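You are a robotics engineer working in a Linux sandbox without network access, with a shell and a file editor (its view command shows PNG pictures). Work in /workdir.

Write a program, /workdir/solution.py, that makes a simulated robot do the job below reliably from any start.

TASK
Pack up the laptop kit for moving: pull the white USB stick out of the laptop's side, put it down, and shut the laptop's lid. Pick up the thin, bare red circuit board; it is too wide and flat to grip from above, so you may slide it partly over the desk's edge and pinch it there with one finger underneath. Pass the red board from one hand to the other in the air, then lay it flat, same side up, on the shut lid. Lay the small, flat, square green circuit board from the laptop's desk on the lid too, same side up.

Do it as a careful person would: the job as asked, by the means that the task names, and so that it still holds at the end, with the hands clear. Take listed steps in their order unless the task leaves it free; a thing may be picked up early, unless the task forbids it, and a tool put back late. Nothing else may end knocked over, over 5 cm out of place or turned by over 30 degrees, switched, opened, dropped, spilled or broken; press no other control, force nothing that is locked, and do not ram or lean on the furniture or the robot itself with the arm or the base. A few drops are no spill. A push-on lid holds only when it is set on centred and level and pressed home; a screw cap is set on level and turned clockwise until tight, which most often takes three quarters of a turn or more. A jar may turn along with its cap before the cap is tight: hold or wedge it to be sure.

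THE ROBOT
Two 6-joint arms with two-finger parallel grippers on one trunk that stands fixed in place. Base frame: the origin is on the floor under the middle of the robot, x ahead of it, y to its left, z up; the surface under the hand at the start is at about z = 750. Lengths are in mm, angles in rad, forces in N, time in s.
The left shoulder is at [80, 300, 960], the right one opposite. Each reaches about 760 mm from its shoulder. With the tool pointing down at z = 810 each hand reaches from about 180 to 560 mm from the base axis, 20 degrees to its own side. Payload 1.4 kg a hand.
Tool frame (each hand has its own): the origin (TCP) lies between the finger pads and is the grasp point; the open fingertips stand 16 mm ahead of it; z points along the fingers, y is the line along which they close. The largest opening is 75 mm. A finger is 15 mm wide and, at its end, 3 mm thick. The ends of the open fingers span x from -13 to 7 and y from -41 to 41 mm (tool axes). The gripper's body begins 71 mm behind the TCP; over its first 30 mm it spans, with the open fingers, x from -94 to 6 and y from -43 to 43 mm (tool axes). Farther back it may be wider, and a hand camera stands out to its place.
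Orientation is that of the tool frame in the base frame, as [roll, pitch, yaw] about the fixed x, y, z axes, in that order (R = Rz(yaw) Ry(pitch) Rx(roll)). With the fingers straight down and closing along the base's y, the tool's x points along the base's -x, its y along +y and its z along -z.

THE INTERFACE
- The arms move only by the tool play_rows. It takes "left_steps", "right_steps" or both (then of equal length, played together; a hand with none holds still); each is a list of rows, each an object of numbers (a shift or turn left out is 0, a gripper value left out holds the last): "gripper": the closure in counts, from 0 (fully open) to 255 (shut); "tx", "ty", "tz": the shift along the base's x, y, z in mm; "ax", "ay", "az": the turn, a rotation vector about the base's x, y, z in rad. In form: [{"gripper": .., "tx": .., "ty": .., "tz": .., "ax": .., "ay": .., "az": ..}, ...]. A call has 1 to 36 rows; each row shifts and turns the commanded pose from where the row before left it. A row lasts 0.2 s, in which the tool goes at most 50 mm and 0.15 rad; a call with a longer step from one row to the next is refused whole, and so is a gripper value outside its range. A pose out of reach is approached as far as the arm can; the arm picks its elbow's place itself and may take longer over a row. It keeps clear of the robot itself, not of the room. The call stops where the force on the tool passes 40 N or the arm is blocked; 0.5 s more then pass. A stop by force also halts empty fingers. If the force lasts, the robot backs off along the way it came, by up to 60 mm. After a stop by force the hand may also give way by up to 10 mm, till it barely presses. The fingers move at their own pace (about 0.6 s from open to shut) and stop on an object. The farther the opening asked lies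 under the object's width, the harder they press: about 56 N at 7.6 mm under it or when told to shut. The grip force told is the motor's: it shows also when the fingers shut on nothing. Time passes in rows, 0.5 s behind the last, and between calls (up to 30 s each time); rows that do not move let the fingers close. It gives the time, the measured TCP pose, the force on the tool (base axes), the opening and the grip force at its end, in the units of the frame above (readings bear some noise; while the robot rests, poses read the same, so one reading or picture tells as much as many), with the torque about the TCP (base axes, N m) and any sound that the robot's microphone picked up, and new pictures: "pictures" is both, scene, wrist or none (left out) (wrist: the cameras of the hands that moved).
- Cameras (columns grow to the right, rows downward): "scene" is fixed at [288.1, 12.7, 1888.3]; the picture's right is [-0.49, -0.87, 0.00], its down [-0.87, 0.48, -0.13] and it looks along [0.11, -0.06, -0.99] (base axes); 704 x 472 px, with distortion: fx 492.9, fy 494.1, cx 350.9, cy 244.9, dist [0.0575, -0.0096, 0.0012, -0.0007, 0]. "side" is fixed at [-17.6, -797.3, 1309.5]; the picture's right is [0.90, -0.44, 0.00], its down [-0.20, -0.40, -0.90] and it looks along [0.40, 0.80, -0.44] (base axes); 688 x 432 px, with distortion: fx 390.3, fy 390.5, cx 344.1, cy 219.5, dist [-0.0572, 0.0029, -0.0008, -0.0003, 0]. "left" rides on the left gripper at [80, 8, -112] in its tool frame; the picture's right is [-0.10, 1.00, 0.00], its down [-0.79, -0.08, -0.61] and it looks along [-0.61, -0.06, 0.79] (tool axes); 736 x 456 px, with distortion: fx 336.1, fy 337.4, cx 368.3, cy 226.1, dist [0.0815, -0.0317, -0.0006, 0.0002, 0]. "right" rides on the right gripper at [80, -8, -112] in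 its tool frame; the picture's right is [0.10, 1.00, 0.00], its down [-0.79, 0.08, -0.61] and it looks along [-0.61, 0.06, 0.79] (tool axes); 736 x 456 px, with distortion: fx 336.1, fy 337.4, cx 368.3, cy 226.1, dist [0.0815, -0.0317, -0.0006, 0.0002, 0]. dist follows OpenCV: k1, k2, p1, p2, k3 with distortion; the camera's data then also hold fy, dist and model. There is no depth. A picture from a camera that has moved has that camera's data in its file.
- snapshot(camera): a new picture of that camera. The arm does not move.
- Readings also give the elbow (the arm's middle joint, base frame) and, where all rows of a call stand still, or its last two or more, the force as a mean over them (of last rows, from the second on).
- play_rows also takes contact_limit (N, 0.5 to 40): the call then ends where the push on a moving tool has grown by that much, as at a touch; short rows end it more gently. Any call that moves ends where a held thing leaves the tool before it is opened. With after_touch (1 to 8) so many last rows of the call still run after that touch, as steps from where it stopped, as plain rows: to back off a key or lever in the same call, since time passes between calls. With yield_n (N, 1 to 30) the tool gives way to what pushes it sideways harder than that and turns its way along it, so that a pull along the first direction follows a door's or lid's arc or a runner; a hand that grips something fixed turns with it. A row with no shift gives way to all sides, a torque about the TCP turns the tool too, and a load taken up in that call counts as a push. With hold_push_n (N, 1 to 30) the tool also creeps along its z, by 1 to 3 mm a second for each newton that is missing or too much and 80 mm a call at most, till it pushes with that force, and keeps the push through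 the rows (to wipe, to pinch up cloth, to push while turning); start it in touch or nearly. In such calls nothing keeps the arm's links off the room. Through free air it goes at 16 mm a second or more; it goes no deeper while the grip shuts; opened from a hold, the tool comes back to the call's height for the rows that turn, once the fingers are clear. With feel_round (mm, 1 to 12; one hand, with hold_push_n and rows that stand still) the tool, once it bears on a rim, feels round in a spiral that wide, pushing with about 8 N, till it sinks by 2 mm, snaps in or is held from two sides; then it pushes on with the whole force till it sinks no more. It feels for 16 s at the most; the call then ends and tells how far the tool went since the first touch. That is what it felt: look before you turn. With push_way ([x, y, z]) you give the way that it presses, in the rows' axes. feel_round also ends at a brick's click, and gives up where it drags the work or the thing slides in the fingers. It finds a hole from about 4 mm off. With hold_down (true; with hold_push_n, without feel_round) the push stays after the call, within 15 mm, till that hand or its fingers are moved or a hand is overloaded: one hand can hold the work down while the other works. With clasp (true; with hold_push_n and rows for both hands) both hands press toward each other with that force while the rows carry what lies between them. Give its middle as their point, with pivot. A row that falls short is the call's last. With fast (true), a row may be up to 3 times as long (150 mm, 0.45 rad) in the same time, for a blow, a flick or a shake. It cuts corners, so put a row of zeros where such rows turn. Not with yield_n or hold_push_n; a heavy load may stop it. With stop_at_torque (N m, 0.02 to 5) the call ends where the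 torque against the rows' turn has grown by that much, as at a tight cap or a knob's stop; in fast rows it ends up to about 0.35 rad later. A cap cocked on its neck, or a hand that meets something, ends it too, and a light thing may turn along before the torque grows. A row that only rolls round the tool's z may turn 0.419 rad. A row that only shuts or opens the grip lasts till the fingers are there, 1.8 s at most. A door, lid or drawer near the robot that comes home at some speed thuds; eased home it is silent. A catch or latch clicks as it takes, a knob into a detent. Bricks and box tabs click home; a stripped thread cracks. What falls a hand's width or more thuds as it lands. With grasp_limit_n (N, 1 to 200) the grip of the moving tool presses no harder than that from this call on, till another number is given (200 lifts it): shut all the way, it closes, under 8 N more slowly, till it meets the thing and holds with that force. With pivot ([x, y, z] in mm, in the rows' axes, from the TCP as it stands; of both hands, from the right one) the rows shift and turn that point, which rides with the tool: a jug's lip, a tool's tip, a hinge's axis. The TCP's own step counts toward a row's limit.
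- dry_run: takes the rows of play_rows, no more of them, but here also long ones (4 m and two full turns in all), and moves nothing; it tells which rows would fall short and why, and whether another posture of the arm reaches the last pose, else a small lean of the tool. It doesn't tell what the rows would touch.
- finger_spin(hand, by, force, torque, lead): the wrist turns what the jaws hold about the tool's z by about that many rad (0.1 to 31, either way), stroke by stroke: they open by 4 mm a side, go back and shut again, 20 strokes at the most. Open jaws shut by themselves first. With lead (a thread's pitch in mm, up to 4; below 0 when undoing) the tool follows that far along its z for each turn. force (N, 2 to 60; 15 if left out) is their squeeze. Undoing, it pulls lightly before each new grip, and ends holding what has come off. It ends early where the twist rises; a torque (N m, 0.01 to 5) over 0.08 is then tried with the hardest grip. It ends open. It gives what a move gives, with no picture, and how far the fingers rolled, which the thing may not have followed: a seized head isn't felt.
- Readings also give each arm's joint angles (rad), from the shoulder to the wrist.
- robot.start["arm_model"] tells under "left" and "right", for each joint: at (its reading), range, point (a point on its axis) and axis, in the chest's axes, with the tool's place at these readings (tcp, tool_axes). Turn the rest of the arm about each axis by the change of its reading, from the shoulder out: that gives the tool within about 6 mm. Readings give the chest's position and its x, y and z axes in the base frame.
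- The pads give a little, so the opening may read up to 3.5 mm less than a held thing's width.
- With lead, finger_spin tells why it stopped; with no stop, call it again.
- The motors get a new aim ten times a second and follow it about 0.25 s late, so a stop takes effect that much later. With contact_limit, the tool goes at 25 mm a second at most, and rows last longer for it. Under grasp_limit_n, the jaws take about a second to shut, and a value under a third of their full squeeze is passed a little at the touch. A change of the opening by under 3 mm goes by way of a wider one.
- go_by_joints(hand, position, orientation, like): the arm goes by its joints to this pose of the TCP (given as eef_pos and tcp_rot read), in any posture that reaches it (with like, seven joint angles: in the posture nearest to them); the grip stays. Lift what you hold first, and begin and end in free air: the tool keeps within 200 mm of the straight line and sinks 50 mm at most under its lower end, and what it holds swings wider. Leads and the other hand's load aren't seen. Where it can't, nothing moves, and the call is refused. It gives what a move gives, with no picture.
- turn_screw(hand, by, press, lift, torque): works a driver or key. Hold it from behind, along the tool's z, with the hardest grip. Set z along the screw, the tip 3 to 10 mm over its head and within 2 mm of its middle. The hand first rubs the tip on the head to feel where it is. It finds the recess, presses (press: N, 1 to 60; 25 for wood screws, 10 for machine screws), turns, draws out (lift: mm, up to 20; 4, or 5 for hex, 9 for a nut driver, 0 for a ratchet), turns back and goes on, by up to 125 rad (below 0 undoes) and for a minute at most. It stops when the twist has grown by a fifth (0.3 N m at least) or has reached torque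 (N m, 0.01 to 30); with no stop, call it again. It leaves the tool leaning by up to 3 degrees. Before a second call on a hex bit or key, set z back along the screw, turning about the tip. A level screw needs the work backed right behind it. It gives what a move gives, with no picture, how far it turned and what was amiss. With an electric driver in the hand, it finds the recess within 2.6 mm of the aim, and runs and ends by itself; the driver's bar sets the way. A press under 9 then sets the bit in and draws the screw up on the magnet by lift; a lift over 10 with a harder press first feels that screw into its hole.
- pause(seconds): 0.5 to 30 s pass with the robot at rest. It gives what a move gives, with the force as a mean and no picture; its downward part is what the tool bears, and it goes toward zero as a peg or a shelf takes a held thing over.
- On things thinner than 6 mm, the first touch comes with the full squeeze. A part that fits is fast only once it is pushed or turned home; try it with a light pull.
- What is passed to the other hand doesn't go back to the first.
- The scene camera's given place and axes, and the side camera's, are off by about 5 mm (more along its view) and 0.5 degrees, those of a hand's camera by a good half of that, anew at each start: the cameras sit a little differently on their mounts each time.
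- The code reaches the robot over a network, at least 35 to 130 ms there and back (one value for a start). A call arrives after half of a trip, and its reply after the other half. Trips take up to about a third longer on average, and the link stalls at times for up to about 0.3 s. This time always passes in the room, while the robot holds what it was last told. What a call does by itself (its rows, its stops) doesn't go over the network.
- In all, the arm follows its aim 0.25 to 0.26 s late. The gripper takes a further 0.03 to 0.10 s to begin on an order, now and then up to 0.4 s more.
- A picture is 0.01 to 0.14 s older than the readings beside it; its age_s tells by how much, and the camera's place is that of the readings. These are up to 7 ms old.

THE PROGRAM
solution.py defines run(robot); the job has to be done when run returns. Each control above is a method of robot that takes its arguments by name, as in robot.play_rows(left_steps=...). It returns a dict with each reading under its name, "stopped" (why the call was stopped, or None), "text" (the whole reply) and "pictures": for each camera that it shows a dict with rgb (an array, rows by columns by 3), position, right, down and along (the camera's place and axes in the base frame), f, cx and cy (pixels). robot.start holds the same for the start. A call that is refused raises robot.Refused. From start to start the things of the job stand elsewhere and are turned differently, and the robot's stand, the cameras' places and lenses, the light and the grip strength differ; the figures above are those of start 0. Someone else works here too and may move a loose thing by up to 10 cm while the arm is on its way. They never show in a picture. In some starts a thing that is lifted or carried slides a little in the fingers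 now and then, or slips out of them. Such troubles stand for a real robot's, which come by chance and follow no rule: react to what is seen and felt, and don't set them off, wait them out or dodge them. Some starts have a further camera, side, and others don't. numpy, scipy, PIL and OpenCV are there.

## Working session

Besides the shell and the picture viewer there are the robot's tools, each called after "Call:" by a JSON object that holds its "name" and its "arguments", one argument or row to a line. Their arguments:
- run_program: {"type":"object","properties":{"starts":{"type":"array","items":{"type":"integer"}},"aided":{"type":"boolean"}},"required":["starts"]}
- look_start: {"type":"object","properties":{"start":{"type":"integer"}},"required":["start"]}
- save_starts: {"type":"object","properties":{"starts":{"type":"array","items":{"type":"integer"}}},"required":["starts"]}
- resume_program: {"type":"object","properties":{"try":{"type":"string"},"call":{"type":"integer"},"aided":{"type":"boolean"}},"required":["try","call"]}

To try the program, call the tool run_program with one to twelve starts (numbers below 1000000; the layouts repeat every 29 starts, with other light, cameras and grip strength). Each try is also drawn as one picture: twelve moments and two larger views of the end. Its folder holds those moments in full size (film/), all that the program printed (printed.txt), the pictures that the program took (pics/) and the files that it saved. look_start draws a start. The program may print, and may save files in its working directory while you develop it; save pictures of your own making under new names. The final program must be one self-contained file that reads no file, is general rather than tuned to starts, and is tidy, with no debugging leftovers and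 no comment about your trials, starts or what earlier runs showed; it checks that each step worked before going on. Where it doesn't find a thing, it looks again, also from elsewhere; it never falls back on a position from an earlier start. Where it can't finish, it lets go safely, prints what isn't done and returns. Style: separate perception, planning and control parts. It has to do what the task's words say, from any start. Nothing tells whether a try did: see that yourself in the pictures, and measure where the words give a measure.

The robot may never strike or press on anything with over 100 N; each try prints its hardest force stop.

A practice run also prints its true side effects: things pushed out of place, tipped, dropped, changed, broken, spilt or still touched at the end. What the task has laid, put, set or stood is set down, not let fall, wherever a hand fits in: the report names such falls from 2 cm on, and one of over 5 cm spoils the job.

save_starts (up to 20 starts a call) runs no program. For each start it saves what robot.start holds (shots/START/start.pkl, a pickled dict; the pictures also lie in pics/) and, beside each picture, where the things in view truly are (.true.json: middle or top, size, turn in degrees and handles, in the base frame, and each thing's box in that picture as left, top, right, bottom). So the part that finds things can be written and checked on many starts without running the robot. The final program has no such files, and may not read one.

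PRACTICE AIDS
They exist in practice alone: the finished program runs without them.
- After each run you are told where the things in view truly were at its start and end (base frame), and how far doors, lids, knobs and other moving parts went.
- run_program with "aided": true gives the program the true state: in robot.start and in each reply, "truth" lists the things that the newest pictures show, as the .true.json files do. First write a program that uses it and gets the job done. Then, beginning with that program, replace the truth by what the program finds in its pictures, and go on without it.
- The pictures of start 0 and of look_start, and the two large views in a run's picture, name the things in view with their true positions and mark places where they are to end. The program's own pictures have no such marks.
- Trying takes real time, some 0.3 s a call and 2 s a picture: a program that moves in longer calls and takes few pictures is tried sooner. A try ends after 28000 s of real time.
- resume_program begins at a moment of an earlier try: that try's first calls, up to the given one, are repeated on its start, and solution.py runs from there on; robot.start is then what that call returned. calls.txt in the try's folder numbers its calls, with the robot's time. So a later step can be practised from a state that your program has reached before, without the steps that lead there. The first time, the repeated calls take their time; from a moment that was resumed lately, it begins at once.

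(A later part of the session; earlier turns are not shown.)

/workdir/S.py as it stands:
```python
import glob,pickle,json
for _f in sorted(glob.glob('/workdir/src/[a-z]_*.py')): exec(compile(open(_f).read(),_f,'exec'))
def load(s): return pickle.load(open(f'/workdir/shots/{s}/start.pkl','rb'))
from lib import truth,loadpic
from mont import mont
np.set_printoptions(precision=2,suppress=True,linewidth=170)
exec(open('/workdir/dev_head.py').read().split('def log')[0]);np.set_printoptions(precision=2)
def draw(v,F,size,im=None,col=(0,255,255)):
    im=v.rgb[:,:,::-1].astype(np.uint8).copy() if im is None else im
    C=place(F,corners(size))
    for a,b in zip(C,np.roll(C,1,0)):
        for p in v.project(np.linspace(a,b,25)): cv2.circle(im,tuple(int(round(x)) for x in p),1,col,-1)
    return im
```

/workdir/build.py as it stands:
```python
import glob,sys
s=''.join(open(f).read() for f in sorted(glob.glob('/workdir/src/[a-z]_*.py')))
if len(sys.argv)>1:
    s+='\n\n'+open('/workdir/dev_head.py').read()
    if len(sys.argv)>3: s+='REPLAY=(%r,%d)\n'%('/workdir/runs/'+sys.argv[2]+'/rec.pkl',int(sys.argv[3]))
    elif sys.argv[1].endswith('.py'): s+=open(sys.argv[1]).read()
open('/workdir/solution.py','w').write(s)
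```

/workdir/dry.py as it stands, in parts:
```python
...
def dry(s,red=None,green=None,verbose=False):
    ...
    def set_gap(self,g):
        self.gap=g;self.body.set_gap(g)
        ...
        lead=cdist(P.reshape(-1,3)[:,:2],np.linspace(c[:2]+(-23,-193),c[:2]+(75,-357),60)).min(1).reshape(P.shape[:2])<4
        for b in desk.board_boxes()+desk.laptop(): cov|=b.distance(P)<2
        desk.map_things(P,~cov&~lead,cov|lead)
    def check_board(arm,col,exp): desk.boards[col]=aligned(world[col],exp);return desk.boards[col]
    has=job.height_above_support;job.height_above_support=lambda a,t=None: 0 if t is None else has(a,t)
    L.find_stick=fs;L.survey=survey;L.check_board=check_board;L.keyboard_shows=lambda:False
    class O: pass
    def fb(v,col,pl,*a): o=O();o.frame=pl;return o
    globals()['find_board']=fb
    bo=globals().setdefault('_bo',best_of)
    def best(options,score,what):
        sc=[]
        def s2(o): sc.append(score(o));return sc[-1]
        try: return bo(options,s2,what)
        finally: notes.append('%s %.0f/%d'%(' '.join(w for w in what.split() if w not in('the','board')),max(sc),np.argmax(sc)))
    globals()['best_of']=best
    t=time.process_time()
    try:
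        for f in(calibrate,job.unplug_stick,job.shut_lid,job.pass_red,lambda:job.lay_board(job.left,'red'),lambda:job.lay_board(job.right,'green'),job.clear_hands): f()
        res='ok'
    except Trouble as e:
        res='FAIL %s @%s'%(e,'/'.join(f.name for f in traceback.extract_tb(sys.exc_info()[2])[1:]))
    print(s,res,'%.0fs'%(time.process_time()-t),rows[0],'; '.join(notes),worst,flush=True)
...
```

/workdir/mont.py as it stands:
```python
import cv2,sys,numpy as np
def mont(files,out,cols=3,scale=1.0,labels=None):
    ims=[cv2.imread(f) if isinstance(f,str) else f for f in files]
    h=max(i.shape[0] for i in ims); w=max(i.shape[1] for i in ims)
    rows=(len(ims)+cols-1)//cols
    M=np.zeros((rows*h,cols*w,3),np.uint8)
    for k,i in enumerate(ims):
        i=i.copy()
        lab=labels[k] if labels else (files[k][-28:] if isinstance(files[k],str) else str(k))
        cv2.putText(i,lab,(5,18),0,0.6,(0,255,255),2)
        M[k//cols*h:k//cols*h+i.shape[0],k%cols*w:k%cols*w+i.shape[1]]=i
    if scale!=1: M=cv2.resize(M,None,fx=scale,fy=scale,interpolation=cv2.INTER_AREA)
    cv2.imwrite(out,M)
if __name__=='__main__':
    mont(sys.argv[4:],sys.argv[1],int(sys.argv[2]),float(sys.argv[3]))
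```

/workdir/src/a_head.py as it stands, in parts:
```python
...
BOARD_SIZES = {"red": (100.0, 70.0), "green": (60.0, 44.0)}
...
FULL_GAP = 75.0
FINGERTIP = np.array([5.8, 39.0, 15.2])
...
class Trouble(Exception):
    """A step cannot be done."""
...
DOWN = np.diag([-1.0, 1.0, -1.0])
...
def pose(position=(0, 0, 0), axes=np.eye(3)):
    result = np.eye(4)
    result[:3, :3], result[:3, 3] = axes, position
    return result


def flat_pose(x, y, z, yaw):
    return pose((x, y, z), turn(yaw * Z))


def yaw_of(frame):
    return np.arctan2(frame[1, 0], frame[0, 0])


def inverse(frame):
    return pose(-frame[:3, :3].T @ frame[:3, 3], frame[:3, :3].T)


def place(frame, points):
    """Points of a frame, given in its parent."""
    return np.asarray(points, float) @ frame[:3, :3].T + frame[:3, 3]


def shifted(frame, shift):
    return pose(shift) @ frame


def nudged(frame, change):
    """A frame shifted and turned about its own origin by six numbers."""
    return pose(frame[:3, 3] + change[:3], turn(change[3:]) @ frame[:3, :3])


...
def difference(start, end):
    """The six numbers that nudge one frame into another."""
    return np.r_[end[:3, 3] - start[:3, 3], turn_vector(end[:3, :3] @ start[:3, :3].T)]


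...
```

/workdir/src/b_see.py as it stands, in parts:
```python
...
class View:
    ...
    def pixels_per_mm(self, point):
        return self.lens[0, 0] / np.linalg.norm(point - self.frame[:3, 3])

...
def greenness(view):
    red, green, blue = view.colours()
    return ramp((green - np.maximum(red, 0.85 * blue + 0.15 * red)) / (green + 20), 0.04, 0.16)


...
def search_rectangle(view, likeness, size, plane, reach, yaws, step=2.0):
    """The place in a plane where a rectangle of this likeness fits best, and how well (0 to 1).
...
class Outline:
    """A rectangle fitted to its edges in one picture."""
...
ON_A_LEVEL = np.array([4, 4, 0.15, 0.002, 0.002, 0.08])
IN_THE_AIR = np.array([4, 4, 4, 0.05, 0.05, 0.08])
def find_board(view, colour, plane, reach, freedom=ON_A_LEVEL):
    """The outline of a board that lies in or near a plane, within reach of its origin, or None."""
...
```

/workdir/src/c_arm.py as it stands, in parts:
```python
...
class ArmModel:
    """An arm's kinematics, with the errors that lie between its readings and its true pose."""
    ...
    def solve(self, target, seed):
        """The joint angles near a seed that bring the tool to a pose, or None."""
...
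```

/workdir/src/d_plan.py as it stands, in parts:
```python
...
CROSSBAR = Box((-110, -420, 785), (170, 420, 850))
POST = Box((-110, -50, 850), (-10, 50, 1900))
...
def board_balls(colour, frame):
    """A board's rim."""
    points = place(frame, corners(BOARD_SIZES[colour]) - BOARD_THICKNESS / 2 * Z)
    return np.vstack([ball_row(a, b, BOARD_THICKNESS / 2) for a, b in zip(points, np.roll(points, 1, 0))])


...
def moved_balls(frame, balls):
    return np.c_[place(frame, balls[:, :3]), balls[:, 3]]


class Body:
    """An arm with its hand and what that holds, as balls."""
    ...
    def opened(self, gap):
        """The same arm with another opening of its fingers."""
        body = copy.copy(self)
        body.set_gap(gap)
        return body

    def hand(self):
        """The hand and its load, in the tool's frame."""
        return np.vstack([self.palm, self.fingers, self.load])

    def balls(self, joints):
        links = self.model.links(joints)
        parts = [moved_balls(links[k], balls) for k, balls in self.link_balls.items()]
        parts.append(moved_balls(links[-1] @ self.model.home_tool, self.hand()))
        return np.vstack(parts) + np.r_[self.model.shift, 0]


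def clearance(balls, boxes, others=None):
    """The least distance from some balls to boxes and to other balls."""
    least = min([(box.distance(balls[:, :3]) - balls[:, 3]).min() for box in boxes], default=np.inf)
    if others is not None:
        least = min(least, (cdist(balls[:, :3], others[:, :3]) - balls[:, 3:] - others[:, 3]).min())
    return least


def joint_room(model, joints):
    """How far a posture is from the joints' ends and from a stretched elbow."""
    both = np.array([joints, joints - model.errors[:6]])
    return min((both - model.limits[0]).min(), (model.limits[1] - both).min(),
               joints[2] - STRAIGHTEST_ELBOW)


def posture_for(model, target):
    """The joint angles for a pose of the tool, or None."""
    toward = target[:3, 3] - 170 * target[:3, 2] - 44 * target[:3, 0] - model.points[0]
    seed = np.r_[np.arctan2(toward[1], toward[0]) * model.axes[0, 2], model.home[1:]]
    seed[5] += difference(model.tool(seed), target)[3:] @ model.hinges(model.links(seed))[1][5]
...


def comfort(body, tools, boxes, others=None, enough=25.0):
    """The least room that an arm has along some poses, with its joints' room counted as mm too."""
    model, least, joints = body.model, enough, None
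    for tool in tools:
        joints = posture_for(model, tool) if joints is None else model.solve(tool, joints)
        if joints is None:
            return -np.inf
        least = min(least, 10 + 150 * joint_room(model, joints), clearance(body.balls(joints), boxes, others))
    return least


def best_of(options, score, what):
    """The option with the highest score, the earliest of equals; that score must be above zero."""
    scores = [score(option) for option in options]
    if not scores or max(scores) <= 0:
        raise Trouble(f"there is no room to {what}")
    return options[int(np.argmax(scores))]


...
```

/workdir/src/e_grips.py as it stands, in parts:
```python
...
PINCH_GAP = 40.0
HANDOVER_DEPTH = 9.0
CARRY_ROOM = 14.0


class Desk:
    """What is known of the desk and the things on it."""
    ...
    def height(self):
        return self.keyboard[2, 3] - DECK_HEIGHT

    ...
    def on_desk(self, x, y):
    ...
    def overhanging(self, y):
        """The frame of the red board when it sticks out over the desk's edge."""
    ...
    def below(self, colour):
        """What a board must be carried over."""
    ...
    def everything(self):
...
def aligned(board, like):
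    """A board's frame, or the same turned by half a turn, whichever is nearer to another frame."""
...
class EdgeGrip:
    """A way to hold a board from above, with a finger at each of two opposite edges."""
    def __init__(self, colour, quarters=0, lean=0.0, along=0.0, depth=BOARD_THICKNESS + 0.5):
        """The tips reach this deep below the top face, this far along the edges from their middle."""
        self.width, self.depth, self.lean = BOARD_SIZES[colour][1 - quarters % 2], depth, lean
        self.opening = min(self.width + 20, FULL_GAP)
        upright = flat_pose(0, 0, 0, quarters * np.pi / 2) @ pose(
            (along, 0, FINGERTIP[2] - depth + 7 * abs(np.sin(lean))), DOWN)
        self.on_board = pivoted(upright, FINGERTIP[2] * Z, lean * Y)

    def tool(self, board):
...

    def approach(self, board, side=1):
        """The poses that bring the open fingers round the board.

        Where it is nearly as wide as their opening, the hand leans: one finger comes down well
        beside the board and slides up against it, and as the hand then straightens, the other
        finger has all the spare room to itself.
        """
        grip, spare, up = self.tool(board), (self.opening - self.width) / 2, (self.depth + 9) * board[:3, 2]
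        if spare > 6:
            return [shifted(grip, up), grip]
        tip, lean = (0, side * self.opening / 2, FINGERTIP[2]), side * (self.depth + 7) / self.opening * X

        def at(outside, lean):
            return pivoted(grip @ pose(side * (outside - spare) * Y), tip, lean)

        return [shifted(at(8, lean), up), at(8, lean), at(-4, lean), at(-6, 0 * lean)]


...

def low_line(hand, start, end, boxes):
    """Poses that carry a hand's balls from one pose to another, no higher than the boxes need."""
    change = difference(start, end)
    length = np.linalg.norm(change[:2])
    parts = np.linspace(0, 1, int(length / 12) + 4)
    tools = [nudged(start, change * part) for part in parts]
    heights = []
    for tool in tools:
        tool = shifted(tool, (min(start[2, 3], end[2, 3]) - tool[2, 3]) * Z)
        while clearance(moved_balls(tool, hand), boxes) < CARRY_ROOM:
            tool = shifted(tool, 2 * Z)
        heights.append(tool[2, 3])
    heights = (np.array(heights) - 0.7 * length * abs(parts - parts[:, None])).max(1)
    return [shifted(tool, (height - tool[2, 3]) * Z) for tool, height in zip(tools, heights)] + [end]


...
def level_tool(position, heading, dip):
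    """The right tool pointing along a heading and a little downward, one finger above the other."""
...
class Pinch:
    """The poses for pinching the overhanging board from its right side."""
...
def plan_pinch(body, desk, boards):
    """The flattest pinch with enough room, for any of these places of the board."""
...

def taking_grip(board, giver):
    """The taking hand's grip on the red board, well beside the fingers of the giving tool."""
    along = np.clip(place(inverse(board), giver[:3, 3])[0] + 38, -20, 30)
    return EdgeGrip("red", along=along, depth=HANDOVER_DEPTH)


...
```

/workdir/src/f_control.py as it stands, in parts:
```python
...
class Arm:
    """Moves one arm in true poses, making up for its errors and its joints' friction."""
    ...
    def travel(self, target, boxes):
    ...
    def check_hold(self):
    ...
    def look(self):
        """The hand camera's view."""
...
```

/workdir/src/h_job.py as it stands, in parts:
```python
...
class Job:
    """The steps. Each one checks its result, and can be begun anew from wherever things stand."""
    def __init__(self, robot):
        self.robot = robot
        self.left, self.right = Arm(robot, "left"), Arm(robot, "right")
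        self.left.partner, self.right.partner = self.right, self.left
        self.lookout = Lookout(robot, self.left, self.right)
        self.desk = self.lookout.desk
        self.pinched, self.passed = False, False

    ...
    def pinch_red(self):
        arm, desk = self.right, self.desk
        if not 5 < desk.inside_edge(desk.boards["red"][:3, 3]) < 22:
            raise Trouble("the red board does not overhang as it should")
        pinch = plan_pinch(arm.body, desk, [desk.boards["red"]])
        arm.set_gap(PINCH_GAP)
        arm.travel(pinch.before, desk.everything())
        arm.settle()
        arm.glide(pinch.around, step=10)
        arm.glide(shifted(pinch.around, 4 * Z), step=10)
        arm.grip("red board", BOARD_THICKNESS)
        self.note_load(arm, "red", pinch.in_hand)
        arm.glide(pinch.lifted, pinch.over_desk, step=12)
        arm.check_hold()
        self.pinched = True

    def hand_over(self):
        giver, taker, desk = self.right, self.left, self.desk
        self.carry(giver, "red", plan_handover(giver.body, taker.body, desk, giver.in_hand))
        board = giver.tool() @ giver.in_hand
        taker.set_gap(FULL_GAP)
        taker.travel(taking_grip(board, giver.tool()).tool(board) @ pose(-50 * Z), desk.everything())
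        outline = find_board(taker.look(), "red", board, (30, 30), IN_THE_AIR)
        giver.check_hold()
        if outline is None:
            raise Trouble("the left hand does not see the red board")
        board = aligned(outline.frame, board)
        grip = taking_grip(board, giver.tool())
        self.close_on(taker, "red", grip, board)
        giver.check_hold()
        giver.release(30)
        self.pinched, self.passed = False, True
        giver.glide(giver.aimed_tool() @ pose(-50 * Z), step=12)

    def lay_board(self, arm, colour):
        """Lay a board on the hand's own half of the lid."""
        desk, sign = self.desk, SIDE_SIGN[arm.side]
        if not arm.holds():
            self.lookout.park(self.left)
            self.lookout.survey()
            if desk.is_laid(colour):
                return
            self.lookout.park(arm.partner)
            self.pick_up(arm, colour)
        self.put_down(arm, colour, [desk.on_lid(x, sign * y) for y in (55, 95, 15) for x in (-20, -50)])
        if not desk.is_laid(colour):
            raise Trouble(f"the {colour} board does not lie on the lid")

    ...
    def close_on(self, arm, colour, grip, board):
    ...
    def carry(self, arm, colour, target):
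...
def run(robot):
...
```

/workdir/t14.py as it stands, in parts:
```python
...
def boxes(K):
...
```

```bash
cd /workdir && cat > t34.py <<'E'
from S import *
st=load(15);m=ArmModel(st,'right');b=Body(m,'right');b.set_gap(5);ml=ArmModel(st,'left');bl=Body(ml,'left')
d=Desk(flat_pose(494+10.6,38.6,772.5,np.radians(3.48)));d.lid_angles=[0];d.edge=flat_pose(265,-350,750,0)
p=Pinch(d,d.overhanging(-425),np.radians(82),.4);b.load=board_balls('red',p.in_hand)
for x in(320,350,380):
  for y in(-290,-260,-230,-200,-170,-120,-60,0):
    res=[]
    for dip,h,roll in itertools.product((17,25,33,42),(70,85,100,115,130),(0,-12,-24,-36)):
        t=level_tool((0,0,0),np.radians(h),np.radians(dip))@flat_pose(0,0,0,np.radians(roll));B=t@p.in_hand
        low=moved_balls(t,b.hand());low=(low[:,2]-low[:,3]).min()
        t=shifted(t,np.array([x-B[0,3],y-B[1,3],750+18+(33 if y>-200 else 0)-low]));B=t@p.in_hand
        q=m.solve(t,[-.4,.9,2.,1.,.7,1.7]);q2=None if q is None else m.solve(t@pose(-50*Z),q)
        if q2 is None: continue
        r=min(joint_room(m,q),joint_room(m,q2));c=clearance(b.balls(q),[CROSSBAR,POST])
        if r<.1 or c<25: continue
        g=taking_grip(B,t).tool(B);ql=posture_for(ml,g)
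        if ql is None: continue
        tilt=np.degrees(np.arccos(B[2,2]))
        res.append((min(r,joint_room(ml,ql),.25)-tilt*.003,dip,h,roll,round(tilt),round(r,2),round(joint_room(ml,ql),2),round(B[2,3]),B[:2,2].round(2).tolist(),q.round(2).tolist()))
    res.sort(reverse=True);print(x,y,*[np.array(r[1:8],float).tolist()+list(r[8:]) for r in res[:1]])
E
time python3 t34.py
```

```text
320 -290 [42.0, 100.0, -24.0, 47.0, 0.26, 0.36, 807.0, [-0.51, 0.53], [-0.65, 0.63, 2.13, 1.06, 1.04, 1.71]]
320 -260 [33.0, 100.0, -24.0, 40.0, 0.24, 0.33, 806.0, [-0.49, 0.42], [-0.6, 0.75, 2.13, 1.08, 0.93, 1.66]]
320 -230 [33.0, 100.0, -24.0, 40.0, 0.31, 0.53, 806.0, [-0.49, 0.42], [-0.5, 0.71, 2.21, 0.99, 0.86, 1.75]]
320 -200 [25.0, 100.0, -24.0, 34.0, 0.32, 0.51, 804.0, [-0.47, 0.31], [-0.42, 0.83, 2.2, 0.99, 0.72, 1.71]]
320 -170 [17.0, 100.0, -12.0, 21.0, 0.2, 0.3, 834.0, [-0.25, 0.25], [-0.32, 0.78, 2.25, 1.11, 0.57, 1.86]]
320 -120 [17.0, 100.0, -36.0, 39.0, 0.31, 0.66, 869.0, [-0.62, 0.13], [-0.12, 0.68, 2.3, 0.92, 0.41, 1.71]]
320 -60 [17.0, 115.0, -24.0, 29.0, 0.18, 0.49, 853.0, [-0.48, 0.07], [0.12, 0.79, 2.07, 1.08, 0.43, 1.88]]
320 0 [33.0, 130.0, -36.0, 47.0, 0.15, 0.13, 847.0, [-0.73, -0.04], [0.34, 0.77, 1.79, 1.07, 0.67, 1.91]]
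350 -290 [42.0, 85.0, -36.0, 53.0, 0.3, 0.35, 814.0, [-0.54, 0.59], [-0.65, 0.58, 2.22, 0.88, 0.89, 1.76]]
350 -260 [33.0, 85.0, -36.0, 47.0, 0.34, 0.37, 814.0, [-0.55, 0.49], [-0.6, 0.69, 2.23, 0.86, 0.75, 1.72]]
350 -230 [33.0, 100.0, -24.0, 40.0, 0.26, 0.44, 806.0, [-0.49, 0.42], [-0.45, 0.75, 2.1, 1.03, 0.82, 1.8]]
350 -200 [25.0, 100.0, -24.0, 34.0, 0.27, 0.41, 804.0, [-0.47, 0.31], [-0.38, 0.86, 2.08, 1.04, 0.69, 1.76]]
350 -170 [25.0, 100.0, -36.0, 43.0, 0.24, 0.62, 850.0, [-0.64, 0.23], [-0.27, 0.72, 2.13, 1.05, 0.62, 1.66]]
350 -120 [17.0, 100.0, -36.0, 39.0, 0.25, 0.67, 869.0, [-0.62, 0.13], [-0.11, 0.73, 2.17, 0.98, 0.4, 1.74]]
350 -60 [25.0, 115.0, -36.0, 43.0, 0.21, 0.48, 850.0, [-0.68, 0.06], [0.12, 0.78, 1.95, 1.01, 0.54, 1.85]]
350 0 [33.0, 130.0, -36.0, 47.0, 0.12, 0.22, 847.0, [-0.73, -0.04], [0.31, 0.86, 1.62, 1.19, 0.68, 1.87]]
380 -290 [42.0, 85.0, -36.0, 53.0, 0.23, 0.24, 814.0, [-0.54, 0.59], [-0.58, 0.62, 2.12, 0.89, 0.86, 1.83]]
380 -260 [33.0, 85.0, -36.0, 47.0, 0.27, 0.27, 814.0, [-0.55, 0.49], [-0.54, 0.72, 2.13, 0.88, 0.71, 1.79]]
380 -230 [25.0, 85.0, -36.0, 43.0, 0.3, 0.28, 817.0, [-0.56, 0.39], [-0.47, 0.81, 2.15, 0.86, 0.57, 1.76]]
380 -200 [17.0, 85.0, -36.0, 39.0, 0.34, 0.26, 836.0, [-0.56, 0.29], [-0.38, 0.85, 2.17, 0.88, 0.41, 1.72]]
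380 -170 [25.0, 100.0, -36.0, 43.0, 0.2, 0.54, 850.0, [-0.64, 0.23], [-0.25, 0.77, 1.99, 1.1, 0.6, 1.7]]
380 -120 [17.0, 100.0, -36.0, 39.0, 0.19, 0.58, 869.0, [-0.62, 0.13], [-0.09, 0.78, 2.03, 1.05, 0.4, 1.76]]
380 -60 [25.0, 115.0, -36.0, 43.0, 0.17, 0.54, 850.0, [-0.68, 0.06], [0.11, 0.85, 1.78, 1.11, 0.54, 1.83]]
380 0
real	0m16.776s
user	0m16.876s
sys	0m0.088s
```

```bash
cd /workdir && python3 - <<'E'
p='/workdir/src/e_grips.py';s=open(p).read()
a=s.index("def taking_grip(")
s=s[:a]+'''def plan_taking(taker, desk, board, giver_balls, giver_tool, least=-np.inf):
    """The taking hand's best grip on the red board, beside the giving fingers, and its room."""
    along = np.clip(place(inverse(board), giver_tool[:3, 3])[0] + 38, -20, 30)
    taker, best = taker.opened(FULL_GAP), (None, least)
    for quarters, lean in ((0, 0.25), (0, 0.0), (2, 0.0), (2, -0.2)):
        grip = EdgeGrip("red", quarters, lean, along, HANDOVER_DEPTH)
        poses = [grip.tool(board) @ pose(-50 * Z)] + grip.approach(board)[1::2]
        room = comfort(taker, poses, [CROSSBAR, POST] + desk.below("red"), giver_balls, enough=18, least=best[1])
        if room > best[1]:
            best = (grip, room)
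    return best


def plan_handover(giver, taker, desk, pinch):
    """The giving tool's pose, low over the desk, in which the other hand can take the board.

    The board slopes toward the other arm, which could not reach so far with its hand upright.
    """
    giver = giver.opened(30)
    hand = np.vstack([giver.hand(), board_balls("red", pinch.in_hand)])
    options = []
    for inside, y, (heading, dip, roll) in itertools.product((70, 95, 125), (-275, -245, -215), HANDOVER_ATTITUDES):
        tool = level_tool((0, 0, 0), heading, dip) @ flat_pose(0, 0, 0, roll)
        middle = place(desk.edge, (inside, y - desk.edge[1, 3], 30))
        options.append(raised_clear(hand, shifted(tool, middle - (tool @ pinch.in_hand)[:3, 3]), desk.below("red")))

    def score(tool):
        board = tool @ pinch.in_hand
        way = [nudged(pinch.over_desk, part * difference(pinch.over_desk, tool)) for part in (0.3, 0.6, 1)]
        room = comfort(giver, way + [tool @ pose(-50 * Z)], [CROSSBAR, POST], enough=30) - 12
        if room > 0:
            balls = giver.balls(posture_for(giver.model, tool))
            room = min(room, plan_taking(taker, desk, board, balls, tool, 0.0)[1])
        return room * board[2, 2] / (board[2, 3] - desk.height() + 40)

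    return best_of(options, score, "pass the board")
'''
s=s.replace('''HANDOVER_DEPTH = 9.0
''','''HANDOVER_DEPTH = 9.0
# The giving hand's heading, dip and roll.
HANDOVER_ATTITUDES = np.radians([(105, 25, -12), (110, 33, -12), (100, 25, -24), (100, 33, -24),
                                 (110, 42, -20), (88, 33, -34)])
''')
s=s.replace('''def low_line(''','''def raised_clear(hand, tool, boxes):
    """A pose raised until the hand's balls pass over the boxes."""
    while clearance(moved_balls(tool, hand), boxes) < CARRY_ROOM:
        tool = shifted(tool, 2 * Z)
    return tool


def low_line(''')
a=s.index("    heights = []\n");b=s.index("    heights = (np.array(heights)")
s=s[:a]+'''    lowest = min(start[2, 3], end[2, 3])
    heights = [raised_clear(hand, shifted(tool, (lowest - tool[2, 3]) * Z), boxes)[2, 3] for tool in tools]
'''+s[b:]
s=s.replace('''        upright = flat_pose(0, 0, 0, quarters * np.pi / 2) @ pose(
            (along, 0, FINGERTIP[2] - depth + 7 * abs(np.sin(lean))), DOWN)
''','''        self.side = -1 if quarters == 2 else 1
        upright = flat_pose(along, 0, FINGERTIP[2] - depth + 7 * abs(np.sin(lean)), quarters * np.pi / 2) @ pose(axes=DOWN)
''')
s=s.replace("def approach(self, board, side=1):","def approach(self, board):")
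s=s.replace("        if spare > 6:\n            return [shifted(grip, up), grip]\n","        if spare > 6:\n            return [shifted(grip, up), grip]\n        side = self.side\n")
open(p,'w').write(s)
p='/workdir/src/d_plan.py';s=open(p).read()
a=s.index("def comfort(");b=s.index("def best_of(")
s=s[:a]+'''def comfort(body, tools, boxes, others=None, enough=25.0, least=-np.inf):
    """The least room that an arm has along some poses, with its joints' room counted as mm too.

    The reckoning stops as soon as the room is known to be no more than least.
    """
    model, room, joints = body.model, enough, None
    for tool in tools:
        if room <= least:
            break
        joints = posture_for(model, tool) if joints is None else model.solve(tool, joints)
        if joints is None:
            return -np.inf
        room = min(room, 10 + 150 * joint_room(model, joints), clearance(body.balls(joints), boxes, others))
    return room


'''+s[b:]
open(p,'w').write(s)
p='/workdir/src/h_job.py';s=open(p).read()
s=s.replace('''        pinch = plan_pinch(arm.body, desk, [desk.boards["red"]])
''','''        pinch = plan_pinch(arm.body, desk, [desk.boards["red"]])
        self.offer = plan_handover(arm.body, self.left.body, desk, pinch)
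''')
s=s.replace("self.pinched, self.passed = False, False","self.offer, self.pinched, self.passed = None, False, False")
a=s.index("        self.carry(giver,");b=s.index("        self.close_on(taker")
s=s[:a]+'''        self.carry(giver, "red", self.offer)
        board = giver.tool() @ giver.in_hand
        taker.set_gap(FULL_GAP)
        taker.travel(self.taking_grip(board).tool(board) @ pose(-50 * Z), desk.everything())
        outline = find_board(taker.look(), "red", board, (30, 30), IN_THE_AIR)
        giver.check_hold()
        if outline is None:
            raise Trouble("the left hand does not see the red board")
        board = aligned(outline.frame, board)
        grip = self.taking_grip(board)
'''+s[b:]
s=s.replace('''    def lay_board(self''','''    def taking_grip(self, board):
        giver = self.right
        balls = giver.body.opened(30).balls(giver.joints())[:-len(giver.body.load)]
        grip, _ = plan_taking(self.left.body, self.desk, board, balls, giver.tool(), 0.0)
        if grip is None:
            raise Trouble("there is no room for the left hand to take the board")
        return grip

    def lay_board(self''')
open(p,'w').write(s)
p='/workdir/dry.py';s=open(p).read()
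s=s.replace("notes.append('%s %.0f/%d'","notes.append('%s %.2g/%d'")
s=s.replace("    t=time.process_time()\n","""    pt=globals().setdefault('_pt',plan_taking)
    tg=job.taking_grip
    def tg2(b):
        g=tg(b);notes.append('take %s side %d lean %.2f'%(b[:3,3].round(),g.side,g.lean));return g
    job.taking_grip=tg2
    t=time.process_time()
""")
open(p,'w').write(s)
E
export OMP_NUM_THREADS=1 OPENBLAS_NUM_THREADS=1; (python3 dry.py 0 2 3 > /tmp/d1.txt 2>&1 &  python3 dry.py 10 15 21 > /tmp/d2.txt 2>&1; wait); cat /tmp/d1.txt /tmp/d2.txt
```

```text
Traceback (most recent call last):
  File "/workdir/dry.py", line 76, in <module>
    for s in map(int,sys.argv[1:]): dry(s)
                                    ~~~^^^
  File "/workdir/dry.py", line 70, in dry
    for f in(calibrate,job.unplug_stick,job.shut_lid,job.pass_red,lambda:job.lay_board(job.left,'red'),lambda:job.lay_board(job.right,'green'),job.clear_hands): f()
                                                                                                                                                                 ~^^
  File "/workdir/src/h_job.py", line 68, in pass_red
    self.hand_over()
    ~~~~~~~~~~~~~~^^
  File "/workdir/src/h_job.py", line 111, in hand_over
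    outline = find_board(taker.look(), "red", board, (30, 30), IN_THE_AIR)
  File "/workdir/src/b_see.py", line 252, in find_board
    size, likeness = BOARD_SIZES[colour], BOARD_LIKENESS[colour](view)
                                          ~~~~~~~~~~~~~~~~~~~~~~^^^^^^
  File "/workdir/src/b_see.py", line 74, in redness
    red, green, blue = view.colours()
                       ^^^^^^^^^^^^
AttributeError: 'NoneType' object has no attribute 'colours'
Traceback (most recent call last):
  File "/workdir/dry.py", line 76, in <module>
    for s in map(int,sys.argv[1:]): dry(s)
                                    ~~~^^^
  File "/workdir/dry.py", line 70, in dry
    for f in(calibrate,job.unplug_stick,job.shut_lid,job.pass_red,lambda:job.lay_board(job.left,'red'),lambda:job.lay_board(job.right,'green'),job.clear_hands): f()
                                                                                                                                                                 ~^^
  File "/workdir/src/h_job.py", line 68, in pass_red
    self.hand_over()
    ~~~~~~~~~~~~~~^^
  File "/workdir/src/h_job.py", line 111, in hand_over
    outline = find_board(taker.look(), "red", board, (30, 30), IN_THE_AIR)
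  File "/workdir/src/b_see.py", line 252, in find_board
    size, likeness = BOARD_SIZES[colour], BOARD_LIKENESS[colour](view)
                                          ~~~~~~~~~~~~~~~~~~~~~~^^^^^^
  File "/workdir/src/b_see.py", line 74, in redness
    red, green, blue = view.colours()
                       ^^^^^^^^^^^^
AttributeError: 'NoneType' object has no attribute 'colours'
```

```bash
cd /workdir && sed -i "s/globals()\['find_board'\]=fb/S.find_board=fb/; s/globals()\['best_of'\]=best/S.best_of=best/; s/^from S import \*/from S import *\nimport S/" dry.py
export OMP_NUM_THREADS=1 OPENBLAS_NUM_THREADS=1; (python3 dry.py 0 2 3 > /tmp/d1.txt 2>&1 &  python3 dry.py 10 15 21 > /tmp/d2.txt 2>&1; wait); cat /tmp/d1.txt /tmp/d2.txt
```

```text
0 ok 13s 829 shut lid 12/0; pinch red 19/10; slide red 24/0; take green 20/1; lay green 20/4; pinch red 19/10; pass 0.15/14; take [ 335. -215.  808.] side 1 lean 0.25; take [ 335. -215.  808.] side 1 lean 0.25; lay red 19/1; take green 20/1; lay green 20/28 {'bar': (37, 'pinch_red'), 'joint': (-5, 'park'), 'arm': (20, 'carry')}
2 ok 11s 757 shut lid 12/0; pinch red 19/10; slide red 25/0; pinch red 19/10; pass 0.16/12; take [ 335. -215.  808.] side 1 lean 0.25; take [ 335. -215.  808.] side 1 lean 0.25; lay red 19/9; take green 20/2; lay green 20/30 {'bar': (37, 'pinch_red'), 'joint': (6, 'close_on'), 'arm': (20, 'carry')}
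3 ok 10s 862 shut lid 12/2; pinch red 19/10; slide red 24/0; take green 20/0; lay green 20/0; pinch red 19/10; pass 0.15/14; take [ 335. -215.  808.] side 1 lean 0.25; take [ 335. -215.  808.] side 1 lean 0.25; lay red 19/31; take green 20/0; lay green 19/31 {'bar': (37, 'pinch_red'), 'joint': (-11, 'park'), 'arm': (20, 'carry')}
10 ok 10s 878 shut lid 12/0; pinch red 20/38; slide red 25/0; take green 20/0; lay green 20/0; pinch red 20/8; pass 0.09/39; take [ 340. -275.  800.] side -1 lean -0.20; take [ 340. -275.  800.] side -1 lean -0.20; lay red 20/4; take green 20/0; lay green 20/0 {'bar': (17, 'pinch_red'), 'joint': (6, 'close_on'), 'arm': (18, 'carry')}
15 ok 11s 801 shut lid 12/0; pinch red 20/38; slide red 25/1; pinch red 20/8; pass 0.09/39; take [ 340. -275.  800.] side -1 lean -0.20; take [ 340. -275.  800.] side -1 lean -0.20; lay red 20/4; take green 20/0; lay green 20/8 {'bar': (17, 'pinch_red'), 'joint': (7, 'carry'), 'arm': (18, 'carry')}
21 ok 9s 863 shut lid 12/0; pinch red 20/38; slide red 9.6/0; take green 20/0; lay green 20/0; pinch red 20/8; pass 0.09/39; take [ 340. -275.  800.] side -1 lean -0.20; take [ 340. -275.  800.] side -1 lean -0.20; lay red 20/4; take green 20/0; lay green 20/24 {'bar': (11, 'close_on'), 'joint': (6, 'close_on'), 'arm': (18, 'carry')}
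```

```bash
cd /workdir && python3 build.py dev
```

```text
(no output)
```

Call:
{"name": "run_program", "arguments": {
  "starts": [0],
  "aided": true
}}

```text
start 0: the program ran to its end; ended at 243 s after 151 calls; force stops 0; side effects: none; picture: runs/012_start0/film.png
truly, at the start (base frame, mm): white usb stick middle [486.0, 249.0, 761.0], turned 3.0 degrees; laptop lid middle [661.0, 48.0, 890.0], turned to 109.0 degrees (shut 0.0, open 109.0); bare circuit board middle [373.0, -271.0, 753.0], turned -64.0 degrees; laptop middle [494.0, 27.0, 761.0], turned 3.0 degrees; control board middle [359.0, -404.0, 755.0], turned 150.0 degrees; mouse receiver middle [448.0, 228.0, 761.0], turned 3.0 degrees; phone lead middle [383.0, 391.0, 758.0]; programmer lead middle [540.0, -266.0, 753.0]; laptop charging plug middle [571.0, 234.0, 761.0], turned 3.0 degrees; upload key middle [574.0, 201.0, 773.0], slid to -0.0 (shut 0.0, open 1.0); phone lead plug middle [549.0, 475.0, 843.0], turned -28.0 degrees; mouse middle [590.0, -385.0, 769.0], turned 0.0 degrees; phone charger middle [549.0, 475.0, 806.0], turned -28.0 degrees; phone lead connector middle [625.0, 298.0, 753.0], turned -59.0 degrees; mouse wheel middle [621.0, -385.0, 773.0], turned to 0.0 degrees (shut 0.0, open 360.0); plain power strip middle [592.0, 451.0, 764.0], turned -28.0 degrees
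truly, at the end (base frame, mm): white usb stick middle [483.0, 291.0, 754.0], turned 4.0 degrees; laptop lid middle [495.0, 39.0, 779.0], turned to -0.0 degrees (shut 0.0, open 109.0); bare circuit board middle [373.0, -271.0, 753.0], turned -64.0 degrees; laptop middle [494.0, 28.0, 761.0], turned 3.0 degrees; control board middle [359.0, -404.0, 755.0], turned 150.0 degrees; phone lead middle [383.0, 391.0, 758.0]; mouse receiver middle [448.0, 229.0, 761.0], turned 3.0 degrees; programmer lead middle [540.0, -265.0, 753.0]; mouse middle [590.0, -385.0, 769.0], turned 0.0 degrees; phone lead plug middle [549.0, 475.0, 843.0], turned -28.0 degrees; phone charger middle [549.0, 475.0, 806.0], turned -28.0 degrees; mouse wheel middle [621.0, -385.0, 773.0], turned to 0.0 degrees (shut 0.0, open 360.0); laptop charging plug middle [571.0, 235.0, 761.0], turned 3.0 degrees; upload key middle [574.0, 202.0, 773.0], slid to -0.0 (shut 0.0, open 1.0); plain power strip middle [592.0, 451.0, 764.0], turned -28.0 degrees; chip programmer middle [635.0, -226.0, 756.0], turned -24.0 degrees
truly, parts that move: laptop lid turns from 0 (shut) to 109 (open) degrees: 109 at the start, -0 to 109.1 on the way, -0 at the end; upload key slides from 0 (shut) to 1 (open) mm: -0 at the start, -0 to -0 on the way, -0 at the end; mouse wheel turns from 0 (shut) to 360 (open) degrees: 0 at the start, 0 to 0 on the way, 0 at the end; laptop power key slides from 0 (shut) to 1 (open) mm: -0 at the start, -0 to -0 on the way, -0 at the end
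Trouble: there is no clear way for the right hand.
The right hand stays where it is: the right hand cannot reach its place.
Trouble: there is no clear way for the right hand.
The right hand stays where it is: the right hand cannot reach its place.
Trouble: there is no clear way for the right hand.
The right hand stays where it is: the right hand cannot reach its place.
Trouble: there is no clear way for the right hand.
The right hand stays where it is: the right hand cannot reach its place.
Trouble: there is no clear way for the right hand.
The right hand stays where it is: the right hand cannot reach its place.
Trouble: there is no clear way for the right hand.
The right hand stays where it is: the right hand cannot reach its place.
Not done: pick up the red board and pass it to the other hand; lay the red board on the lid; lay the green board on the lid; take the hands away.
```

```bash
cd /workdir; cut -c1-210 runs/012_start0/log.txt | sed -n '1,200p' | grep -v "tour_keyboard" | grep -v "truth" | head -90
```

```text
    cal 14 4 [0.3 0.2 0.3 0.4 0.3 0.2 0.2 0.3 0.3 0.3 0.3 0.3 0.3 0.2] [504.4  38.6 773.3] yaw 3.3 tilt 0.0
    cal 14 4 [0.3 0.2 0.3 0.4 0.3 0.2 0.2 0.3 0.3 0.3 0.3 0.3 0.3 0.2] [504.4  38.6 773.3] yaw 3.3 tilt 0.0
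#36 t80 l unplug_stick/find_stick/set_gap tool [329.  330.5 895.6] miss [ 1.2 -0.6  2.6] F [ 2.   0.2 -0.7] gap 75.2  
#37 t84 l unplug_stick/find_stick/travel tool [481.7 276.6 813.8] miss [ 0.4 -1.9  0.7] F [-8.2  0.3  1.1] gap 75.2  
#38 t85 l unplug_stick/find_stick/look tool [482.  276.6 814.6] miss [ 0.1 -1.9 -0.1] F [-4.7  0.3  0.2] gap 75.2  
    find_stick [486.7 247.9 765.8] yaw 93.3 tilt 0.0 (0.0s)
#39 t87 l _run_code/unplug_stick/set_gap tool [484.1 277.  814.1] miss [-2.  -2.3  0.4] F [1.7 0.8 0.9] gap 46.9  
#40 t88 l _run_code/unplug_stick/glide tool [483.9 262.2 790.5] miss [ 2.  -1.3  1. ] F [0.6 1.  1.9] gap 46.9  
#41 t89 l _run_code/unplug_stick/settle tool [485.  261.9 790. ] miss [ 0.9 -1.   1.5] F [0.4 0.6 0.8] gap 46.9  
#42 t90 l _run_code/unplug_stick/settle tool [485.7 262.2 790.8] miss [ 0.2 -1.4  0.7] F [-6.8  0.  -0.4] gap 46.9  
#43 t90 l _run_code/unplug_stick/settle tool [487.5 261.4 792.5] miss [-1.6 -0.5 -1. ] F [-3.8  0.8  0.9] gap 46.9  
#44 t91 l _run_code/unplug_stick/settle tool [486.1 261.4 791.3] miss [-0.1 -0.5  0.1] F [-3.8  0.3  1.4] gap 46.9  
#45 t93 l _run_code/unplug_stick/glide tool [485.  260.6 769.7] miss [ 0.9  0.3 -0.2] F [0.3 0.5 2.1] gap 46.9  
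#46 t94 l unplug_stick/grip/set_gap tool [485.8 260.9 768.8] miss [ 0.1 -0.   0.7] F [-3.1  0.6  1.5] gap 23.0  
#47 t97 l _run_code/unplug_stick/glide tool [485.6 265.5 769.2] miss [-0.8 15.3  0.3] F [-2.2 -4.4 -3.1] gap 23.0  
#48 t98 l _run_code/unplug_stick/glide tool [485.2 266.8 769.2] miss [-1.2 26.   0.2] F [-3.2 -7.2 -3.2] gap 23.0  
#49 t100 l _run_code/unplug_stick/glide tool [484.8 302.8 770.2] miss [-1.5  2.  -0.8] F [ 1.6 -1.2 -0.6] gap 23.0  
#50 t101 l _run_code/unplug_stick/glide tool [484.7 303.6 770.2] miss [-1.4  2.2 -0.8] F [ 0.3 -0.7  0.6] gap 23.0  
#51 t102 l unplug_stick/set_down/glide tool [483.9 305.  765.6] miss [-0.7  0.8 -2.3] F [-1.3 -0.1  2.8] gap 23.0  
#52 t103 l let_go/release/set_gap tool [484.5 304.7 765.3] miss [-1.3  1.1 -2. ] F [-2.9 -0.1  2.3] gap 41.1  
#53 t105 l set_down/let_go/glide tool [483.9 305.8 773.4] miss [-0.8 -0.   1.9] F [ 0.5  0.2 -3.5] gap 41.1  
#54 t106 l set_down/let_go/glide tool [484.3 305.  801.1] miss [-1.2  0.8  2.2] F [ 0.2 -1.  -2.1] gap 41.1  
#55 t107 l set_down/let_go/set_gap tool [484.6 304.6 801.8] miss [-1.4  1.2  1.4] F [ 1.4  0.3 -1.1] gap 75.2  
#56 t108 l unplug_stick/find_stick/set_gap tool [484.6 304.6 801.8] miss [-1.4  1.2  1.4] F [ 1.8 -0.1 -1. ] gap 75.2  
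#57 t110 l unplug_stick/find_stick/travel tool [481.9 273.6 813.3] miss [0.3 1.1 1.2] F [ 1.2  0.4 -1. ] gap 75.2  
#58 t110 l unplug_stick/find_stick/look tool [481.8 273.6 813.3] miss [0.3 1.1 1.2] F [ 4.1  0.2 -2.4] gap 75.2  
    find_stick [484.5 285.8 765.8] yaw 93.3 tilt 0.0 (0.0s)
#59 t114 l _run_code/shut_lid/set_gap tool [479.4 272.7 814. ] miss [2.8 2.  0.5] F [ 0.4  0.2 -2. ] gap 0.0  
    best_of shut the lid 12.0 n 3 k 1
#60 t118 l _run_code/shut_lid/travel tool [651.1 267.1 925.6] miss [-0.8 -1.2  1. ] F [-8.4 -0.4  3.6] gap 0.0  
#61 t121 l _run_code/shut_lid/glide tool [716.5 199.  920.6] miss [-0.1 -0.8 -2.4] F [-8.3 -0.9  2. ] gap 0.0  
#63 t130 l _run_code/shut_lid/glide tool [449.5 181.6 831.6] miss [-4.5  0.8 -4.2] F [1.2 1.2 1.9] gap 0.0  
#64 t133 l _run_code/shut_lid/glide tool [443.3 181.7 797.6] miss [ -4.8   0.3 -12.4] F [1.3 1.2 8.6] gap 0.0  
#65 t135 l _run_code/shut_lid/glide tool [439.  181.2 857.3] miss [-0.4  0.8  0.9] F [-1.  -0.5 -2.3] gap 0.0  
#66 t138 l shut_lid/park/travel tool [330.2 328.8 899.7] miss [-0.3  1.2  1.1] F [ 6.3 -0.4  0. ] gap 0.0  
#68 t139 r pass_red/survey/set_gap tool [ 328.2 -328.7  899.1] miss [ 0.9 -1.4  0.3] F [ 1.5 -0.3  0. ] gap 75.1  
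#69 t140 r pass_red/survey/travel tool [ 248.3 -339.9  960.2] miss [ 1.7 -0.1  0.6] F [ 2.9 -0.6  0.8] gap 75.1  
#70 t141 r pass_red/survey/look tool [ 248.3 -339.9  960.2] miss [ 1.7 -0.1  0.6] F [2.2 1.1 0.3] gap 75.1  
    find_board red z755 [ 370.5 -273.   755.4] yaw -63.6 tilt 0.0 [18 21  1 24] (0.1s)
    find_board green z755 - (0.1s)
    find_board green z788 - (0.0s)
    find_desk_edge [ 263.  -355.   750.8] yaw 0.0 tilt 0.0 (0.4s)
#71 t144 r pass_red/survey/travel tool [ 338.5 -339.4  959.6] miss [ 1.4 -0.6  1.2] F [-7.3 -0.2 -3.2] gap 75.1  
#72 t144 r pass_red/survey/look tool [ 338.5 -339.4  959.6] miss [ 1.4 -0.5  1.2] F [-4.3 -1.1 -0.8] gap 75.1  
    find_board red z755 [ 371.2 -271.6  755.4] yaw -63.4 tilt 0.0 [24 24  0 24] (0.1s)
    find_board green z755 - (0.0s)
    find_board green z788 - (0.0s)
#73 t146 r pass_red/survey/travel tool [ 428.5 -341.2  959.4] miss [1.5 1.2 1.4] F [-10.8   0.4  -3.3] gap 75.1  
#74 t147 r pass_red/survey/look tool [ 428.9 -341.3  960.3] miss [1.  1.3 0.5] F [-6.3 -0.2 -2.2] gap 75.1  
    find_board red z755 [ 372.2 -271.5  755.4] yaw -63.8 tilt 0.0 [24  6  0 20] (0.1s)
    find_board green z755 - (0.0s)
    find_board green z788 - (0.0s)
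!!! TROUBLE there is no clear way for the right hand
#75 t148 l let_go/release/set_gap tool [329.7 328.9 899.9] miss [0.3 1.1 0.9] F [ 3.6 -0.5  0.2] gap 18.1  
#76 t150 l recover/let_go/glide tool [330.5 330.5 913. ] miss [-0.6 -0.5 -0.2] F [-0.5 -0.3 -2. ] gap 18.1  
#77 t151 l recover/let_go/glide tool [330.7 329.5 940.4] miss [-0.8  0.5  0.4] F [-3.2 -0.9 -2.8] gap 18.1  
#78 t152 l recover/let_go/set_gap tool [330.3 330.  941.8] miss [-0.4  0.  -1. ] F [-1.4 -0.1 -1.2] gap 75.2  
#79 t154 l recover/park/travel tool [331.3 330.1 900.3] miss [-1.3 -0.1  0.5] F [0.2 0.1 2.1] gap 75.2  
#80 t154 r let_go/release/set_gap tool [ 429.2 -340.6  959.8] miss [0.7 0.6 1. ] F [-5.2 -0.2 -1.6] gap 75.1  
#81 t156 r recover/let_go/glide tool [ 429.5 -340.6  971.7] miss [0.4 0.6 1.2] F [-5.5  0.6 -2.8] gap 75.1  
#82 t157 r pass_red/survey/set_gap tool [ 429.5 -340.6  972.4] miss [0.4 0.6 0.5] F [-6.5  0.7 -1.2] gap 75.1  
#83 t159 r pass_red/survey/travel tool [ 249.9 -341.2  959.4] miss [0.1 1.2 1.3] F [3.8 0.8 2.5] gap 75.1  
#84 t160 r pass_red/survey/look tool [ 249.9 -341.2  959.4] miss [0.1 1.2 1.3] F [ 2.6 -0.1  2.1] gap 75.1  
    find_board red z755 [ 370.9 -273.   755.4] yaw -63.6 tilt 0.0 [17 22  1 24] (0.1s)
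    find_board green z755 - (0.0s)
    find_board green z788 - (0.0s)
#85 t162 r pass_red/survey/travel tool [ 339.3 -341.9  959.8] miss [0.7 1.9 1. ] F [-5.  -0.8 -1.4] gap 75.1  
#86 t162 r pass_red/survey/look tool [ 339.2 -341.2  959.6] miss [0.8 1.2 1.2] F [-2.8  0.1 -1.4] gap 75.1  
    find_board red z755 [ 370.3 -271.7  755.4] yaw -63.6 tilt 0.0 [24 24  0 23] (0.1s)
    find_board green z755 - (0.0s)
    find_board green z788 - (0.0s)
#87 t164 r pass_red/survey/travel tool [ 429.8 -340.9  960.1] miss [0.2 0.9 0.7] F [-6.3 -0.6 -3. ] gap 75.1  
```

```bash
cd /workdir && cat > R.py <<'E'
"""Replays a recorded try offline; keeps the views that the program made."""
from S import *
import S,sys
class Stop(Exception): pass
def replay(name,upto=10**6,hook=None):
    rec=pickle.load(open(f'/workdir/runs/{name}/rec.pkl','rb'));views={}
    class Rb:
        start=rec['start'];Refused=KeyError;k=0
        def __getattr__(s,n):
            def call(**kw):
                if s.k>=min(upto,len(rec['calls'])): raise Stop
                m,_,r=rec['calls'][s.k];s.k+=1
                if m!=n: print('diverged',s.k,m,n);raise Stop
                if isinstance(r,str): raise KeyError(r)
                return r
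            return call
    rb=Rb();look=Arm.look;init=Job.__init__;J=[]
    def look2(self): v=look(self);views[rb.k]=v;v.reply=self.reply;return v
    def init2(self,r): init(self,r);J.append(self)
    Arm.look=look2;Job.__init__=init2
    try: S.run(rb)
    except Stop: pass
    finally: Arm.look=look;Job.__init__=init
    return J[0],views
def bgr(v): return v.rgb[:,:,::-1].astype(np.uint8).copy()
def gray(a): return cv2.cvtColor((np.clip(a,0,1)*255).astype(np.uint8),cv2.COLOR_GRAY2BGR)
E
cat > t35.py <<'E'
from R import *
job,V=replay('012_start0',74);d=job.desk
ims=[]
for k in(70,72,74):
    v=V[k];L=greenness(v);ims+=[bgr(v),gray(L*.7+.3*(1-v.clear))]
    r,f=search_rectangle(v,L,BOARD_SIZES['green'],d.on_desk(365,-330),(165,260),np.radians(range(-90,90,5)),2.5);print(r[:3,3],np.degrees(yaw_of(r)),f)
    sc=v.pixels_per_mm(r[:3,3]);o=Outline(v,L,BOARD_SIZES['green'],r,ON_A_LEVEL,(max(6*sc,4),max(2.5*sc,3)));print(sc,o.frame[:3,3],o.support)
mont(ims,'v/a.png',2,1)
E
python3 t35.py
```

```text
Trouble: there is no clear way for the right hand.
[ 370.   -417.5   755.42] -90.0 0.15334308
0.8862762917340828 [ 368.48 -421.11  755.42] [ 2 21 10  0]
[ 522.5  -460.    755.42] -90.0 0.09441312
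0.791812001714275 [ 521.35 -457.21  755.42] [ 0 24  1  3]
[ 365.   -415.    755.42] 0.0 0.091880925
1.0435823102365493 [ 358.69 -404.47  755.42] [ 6  0  0 11]
```

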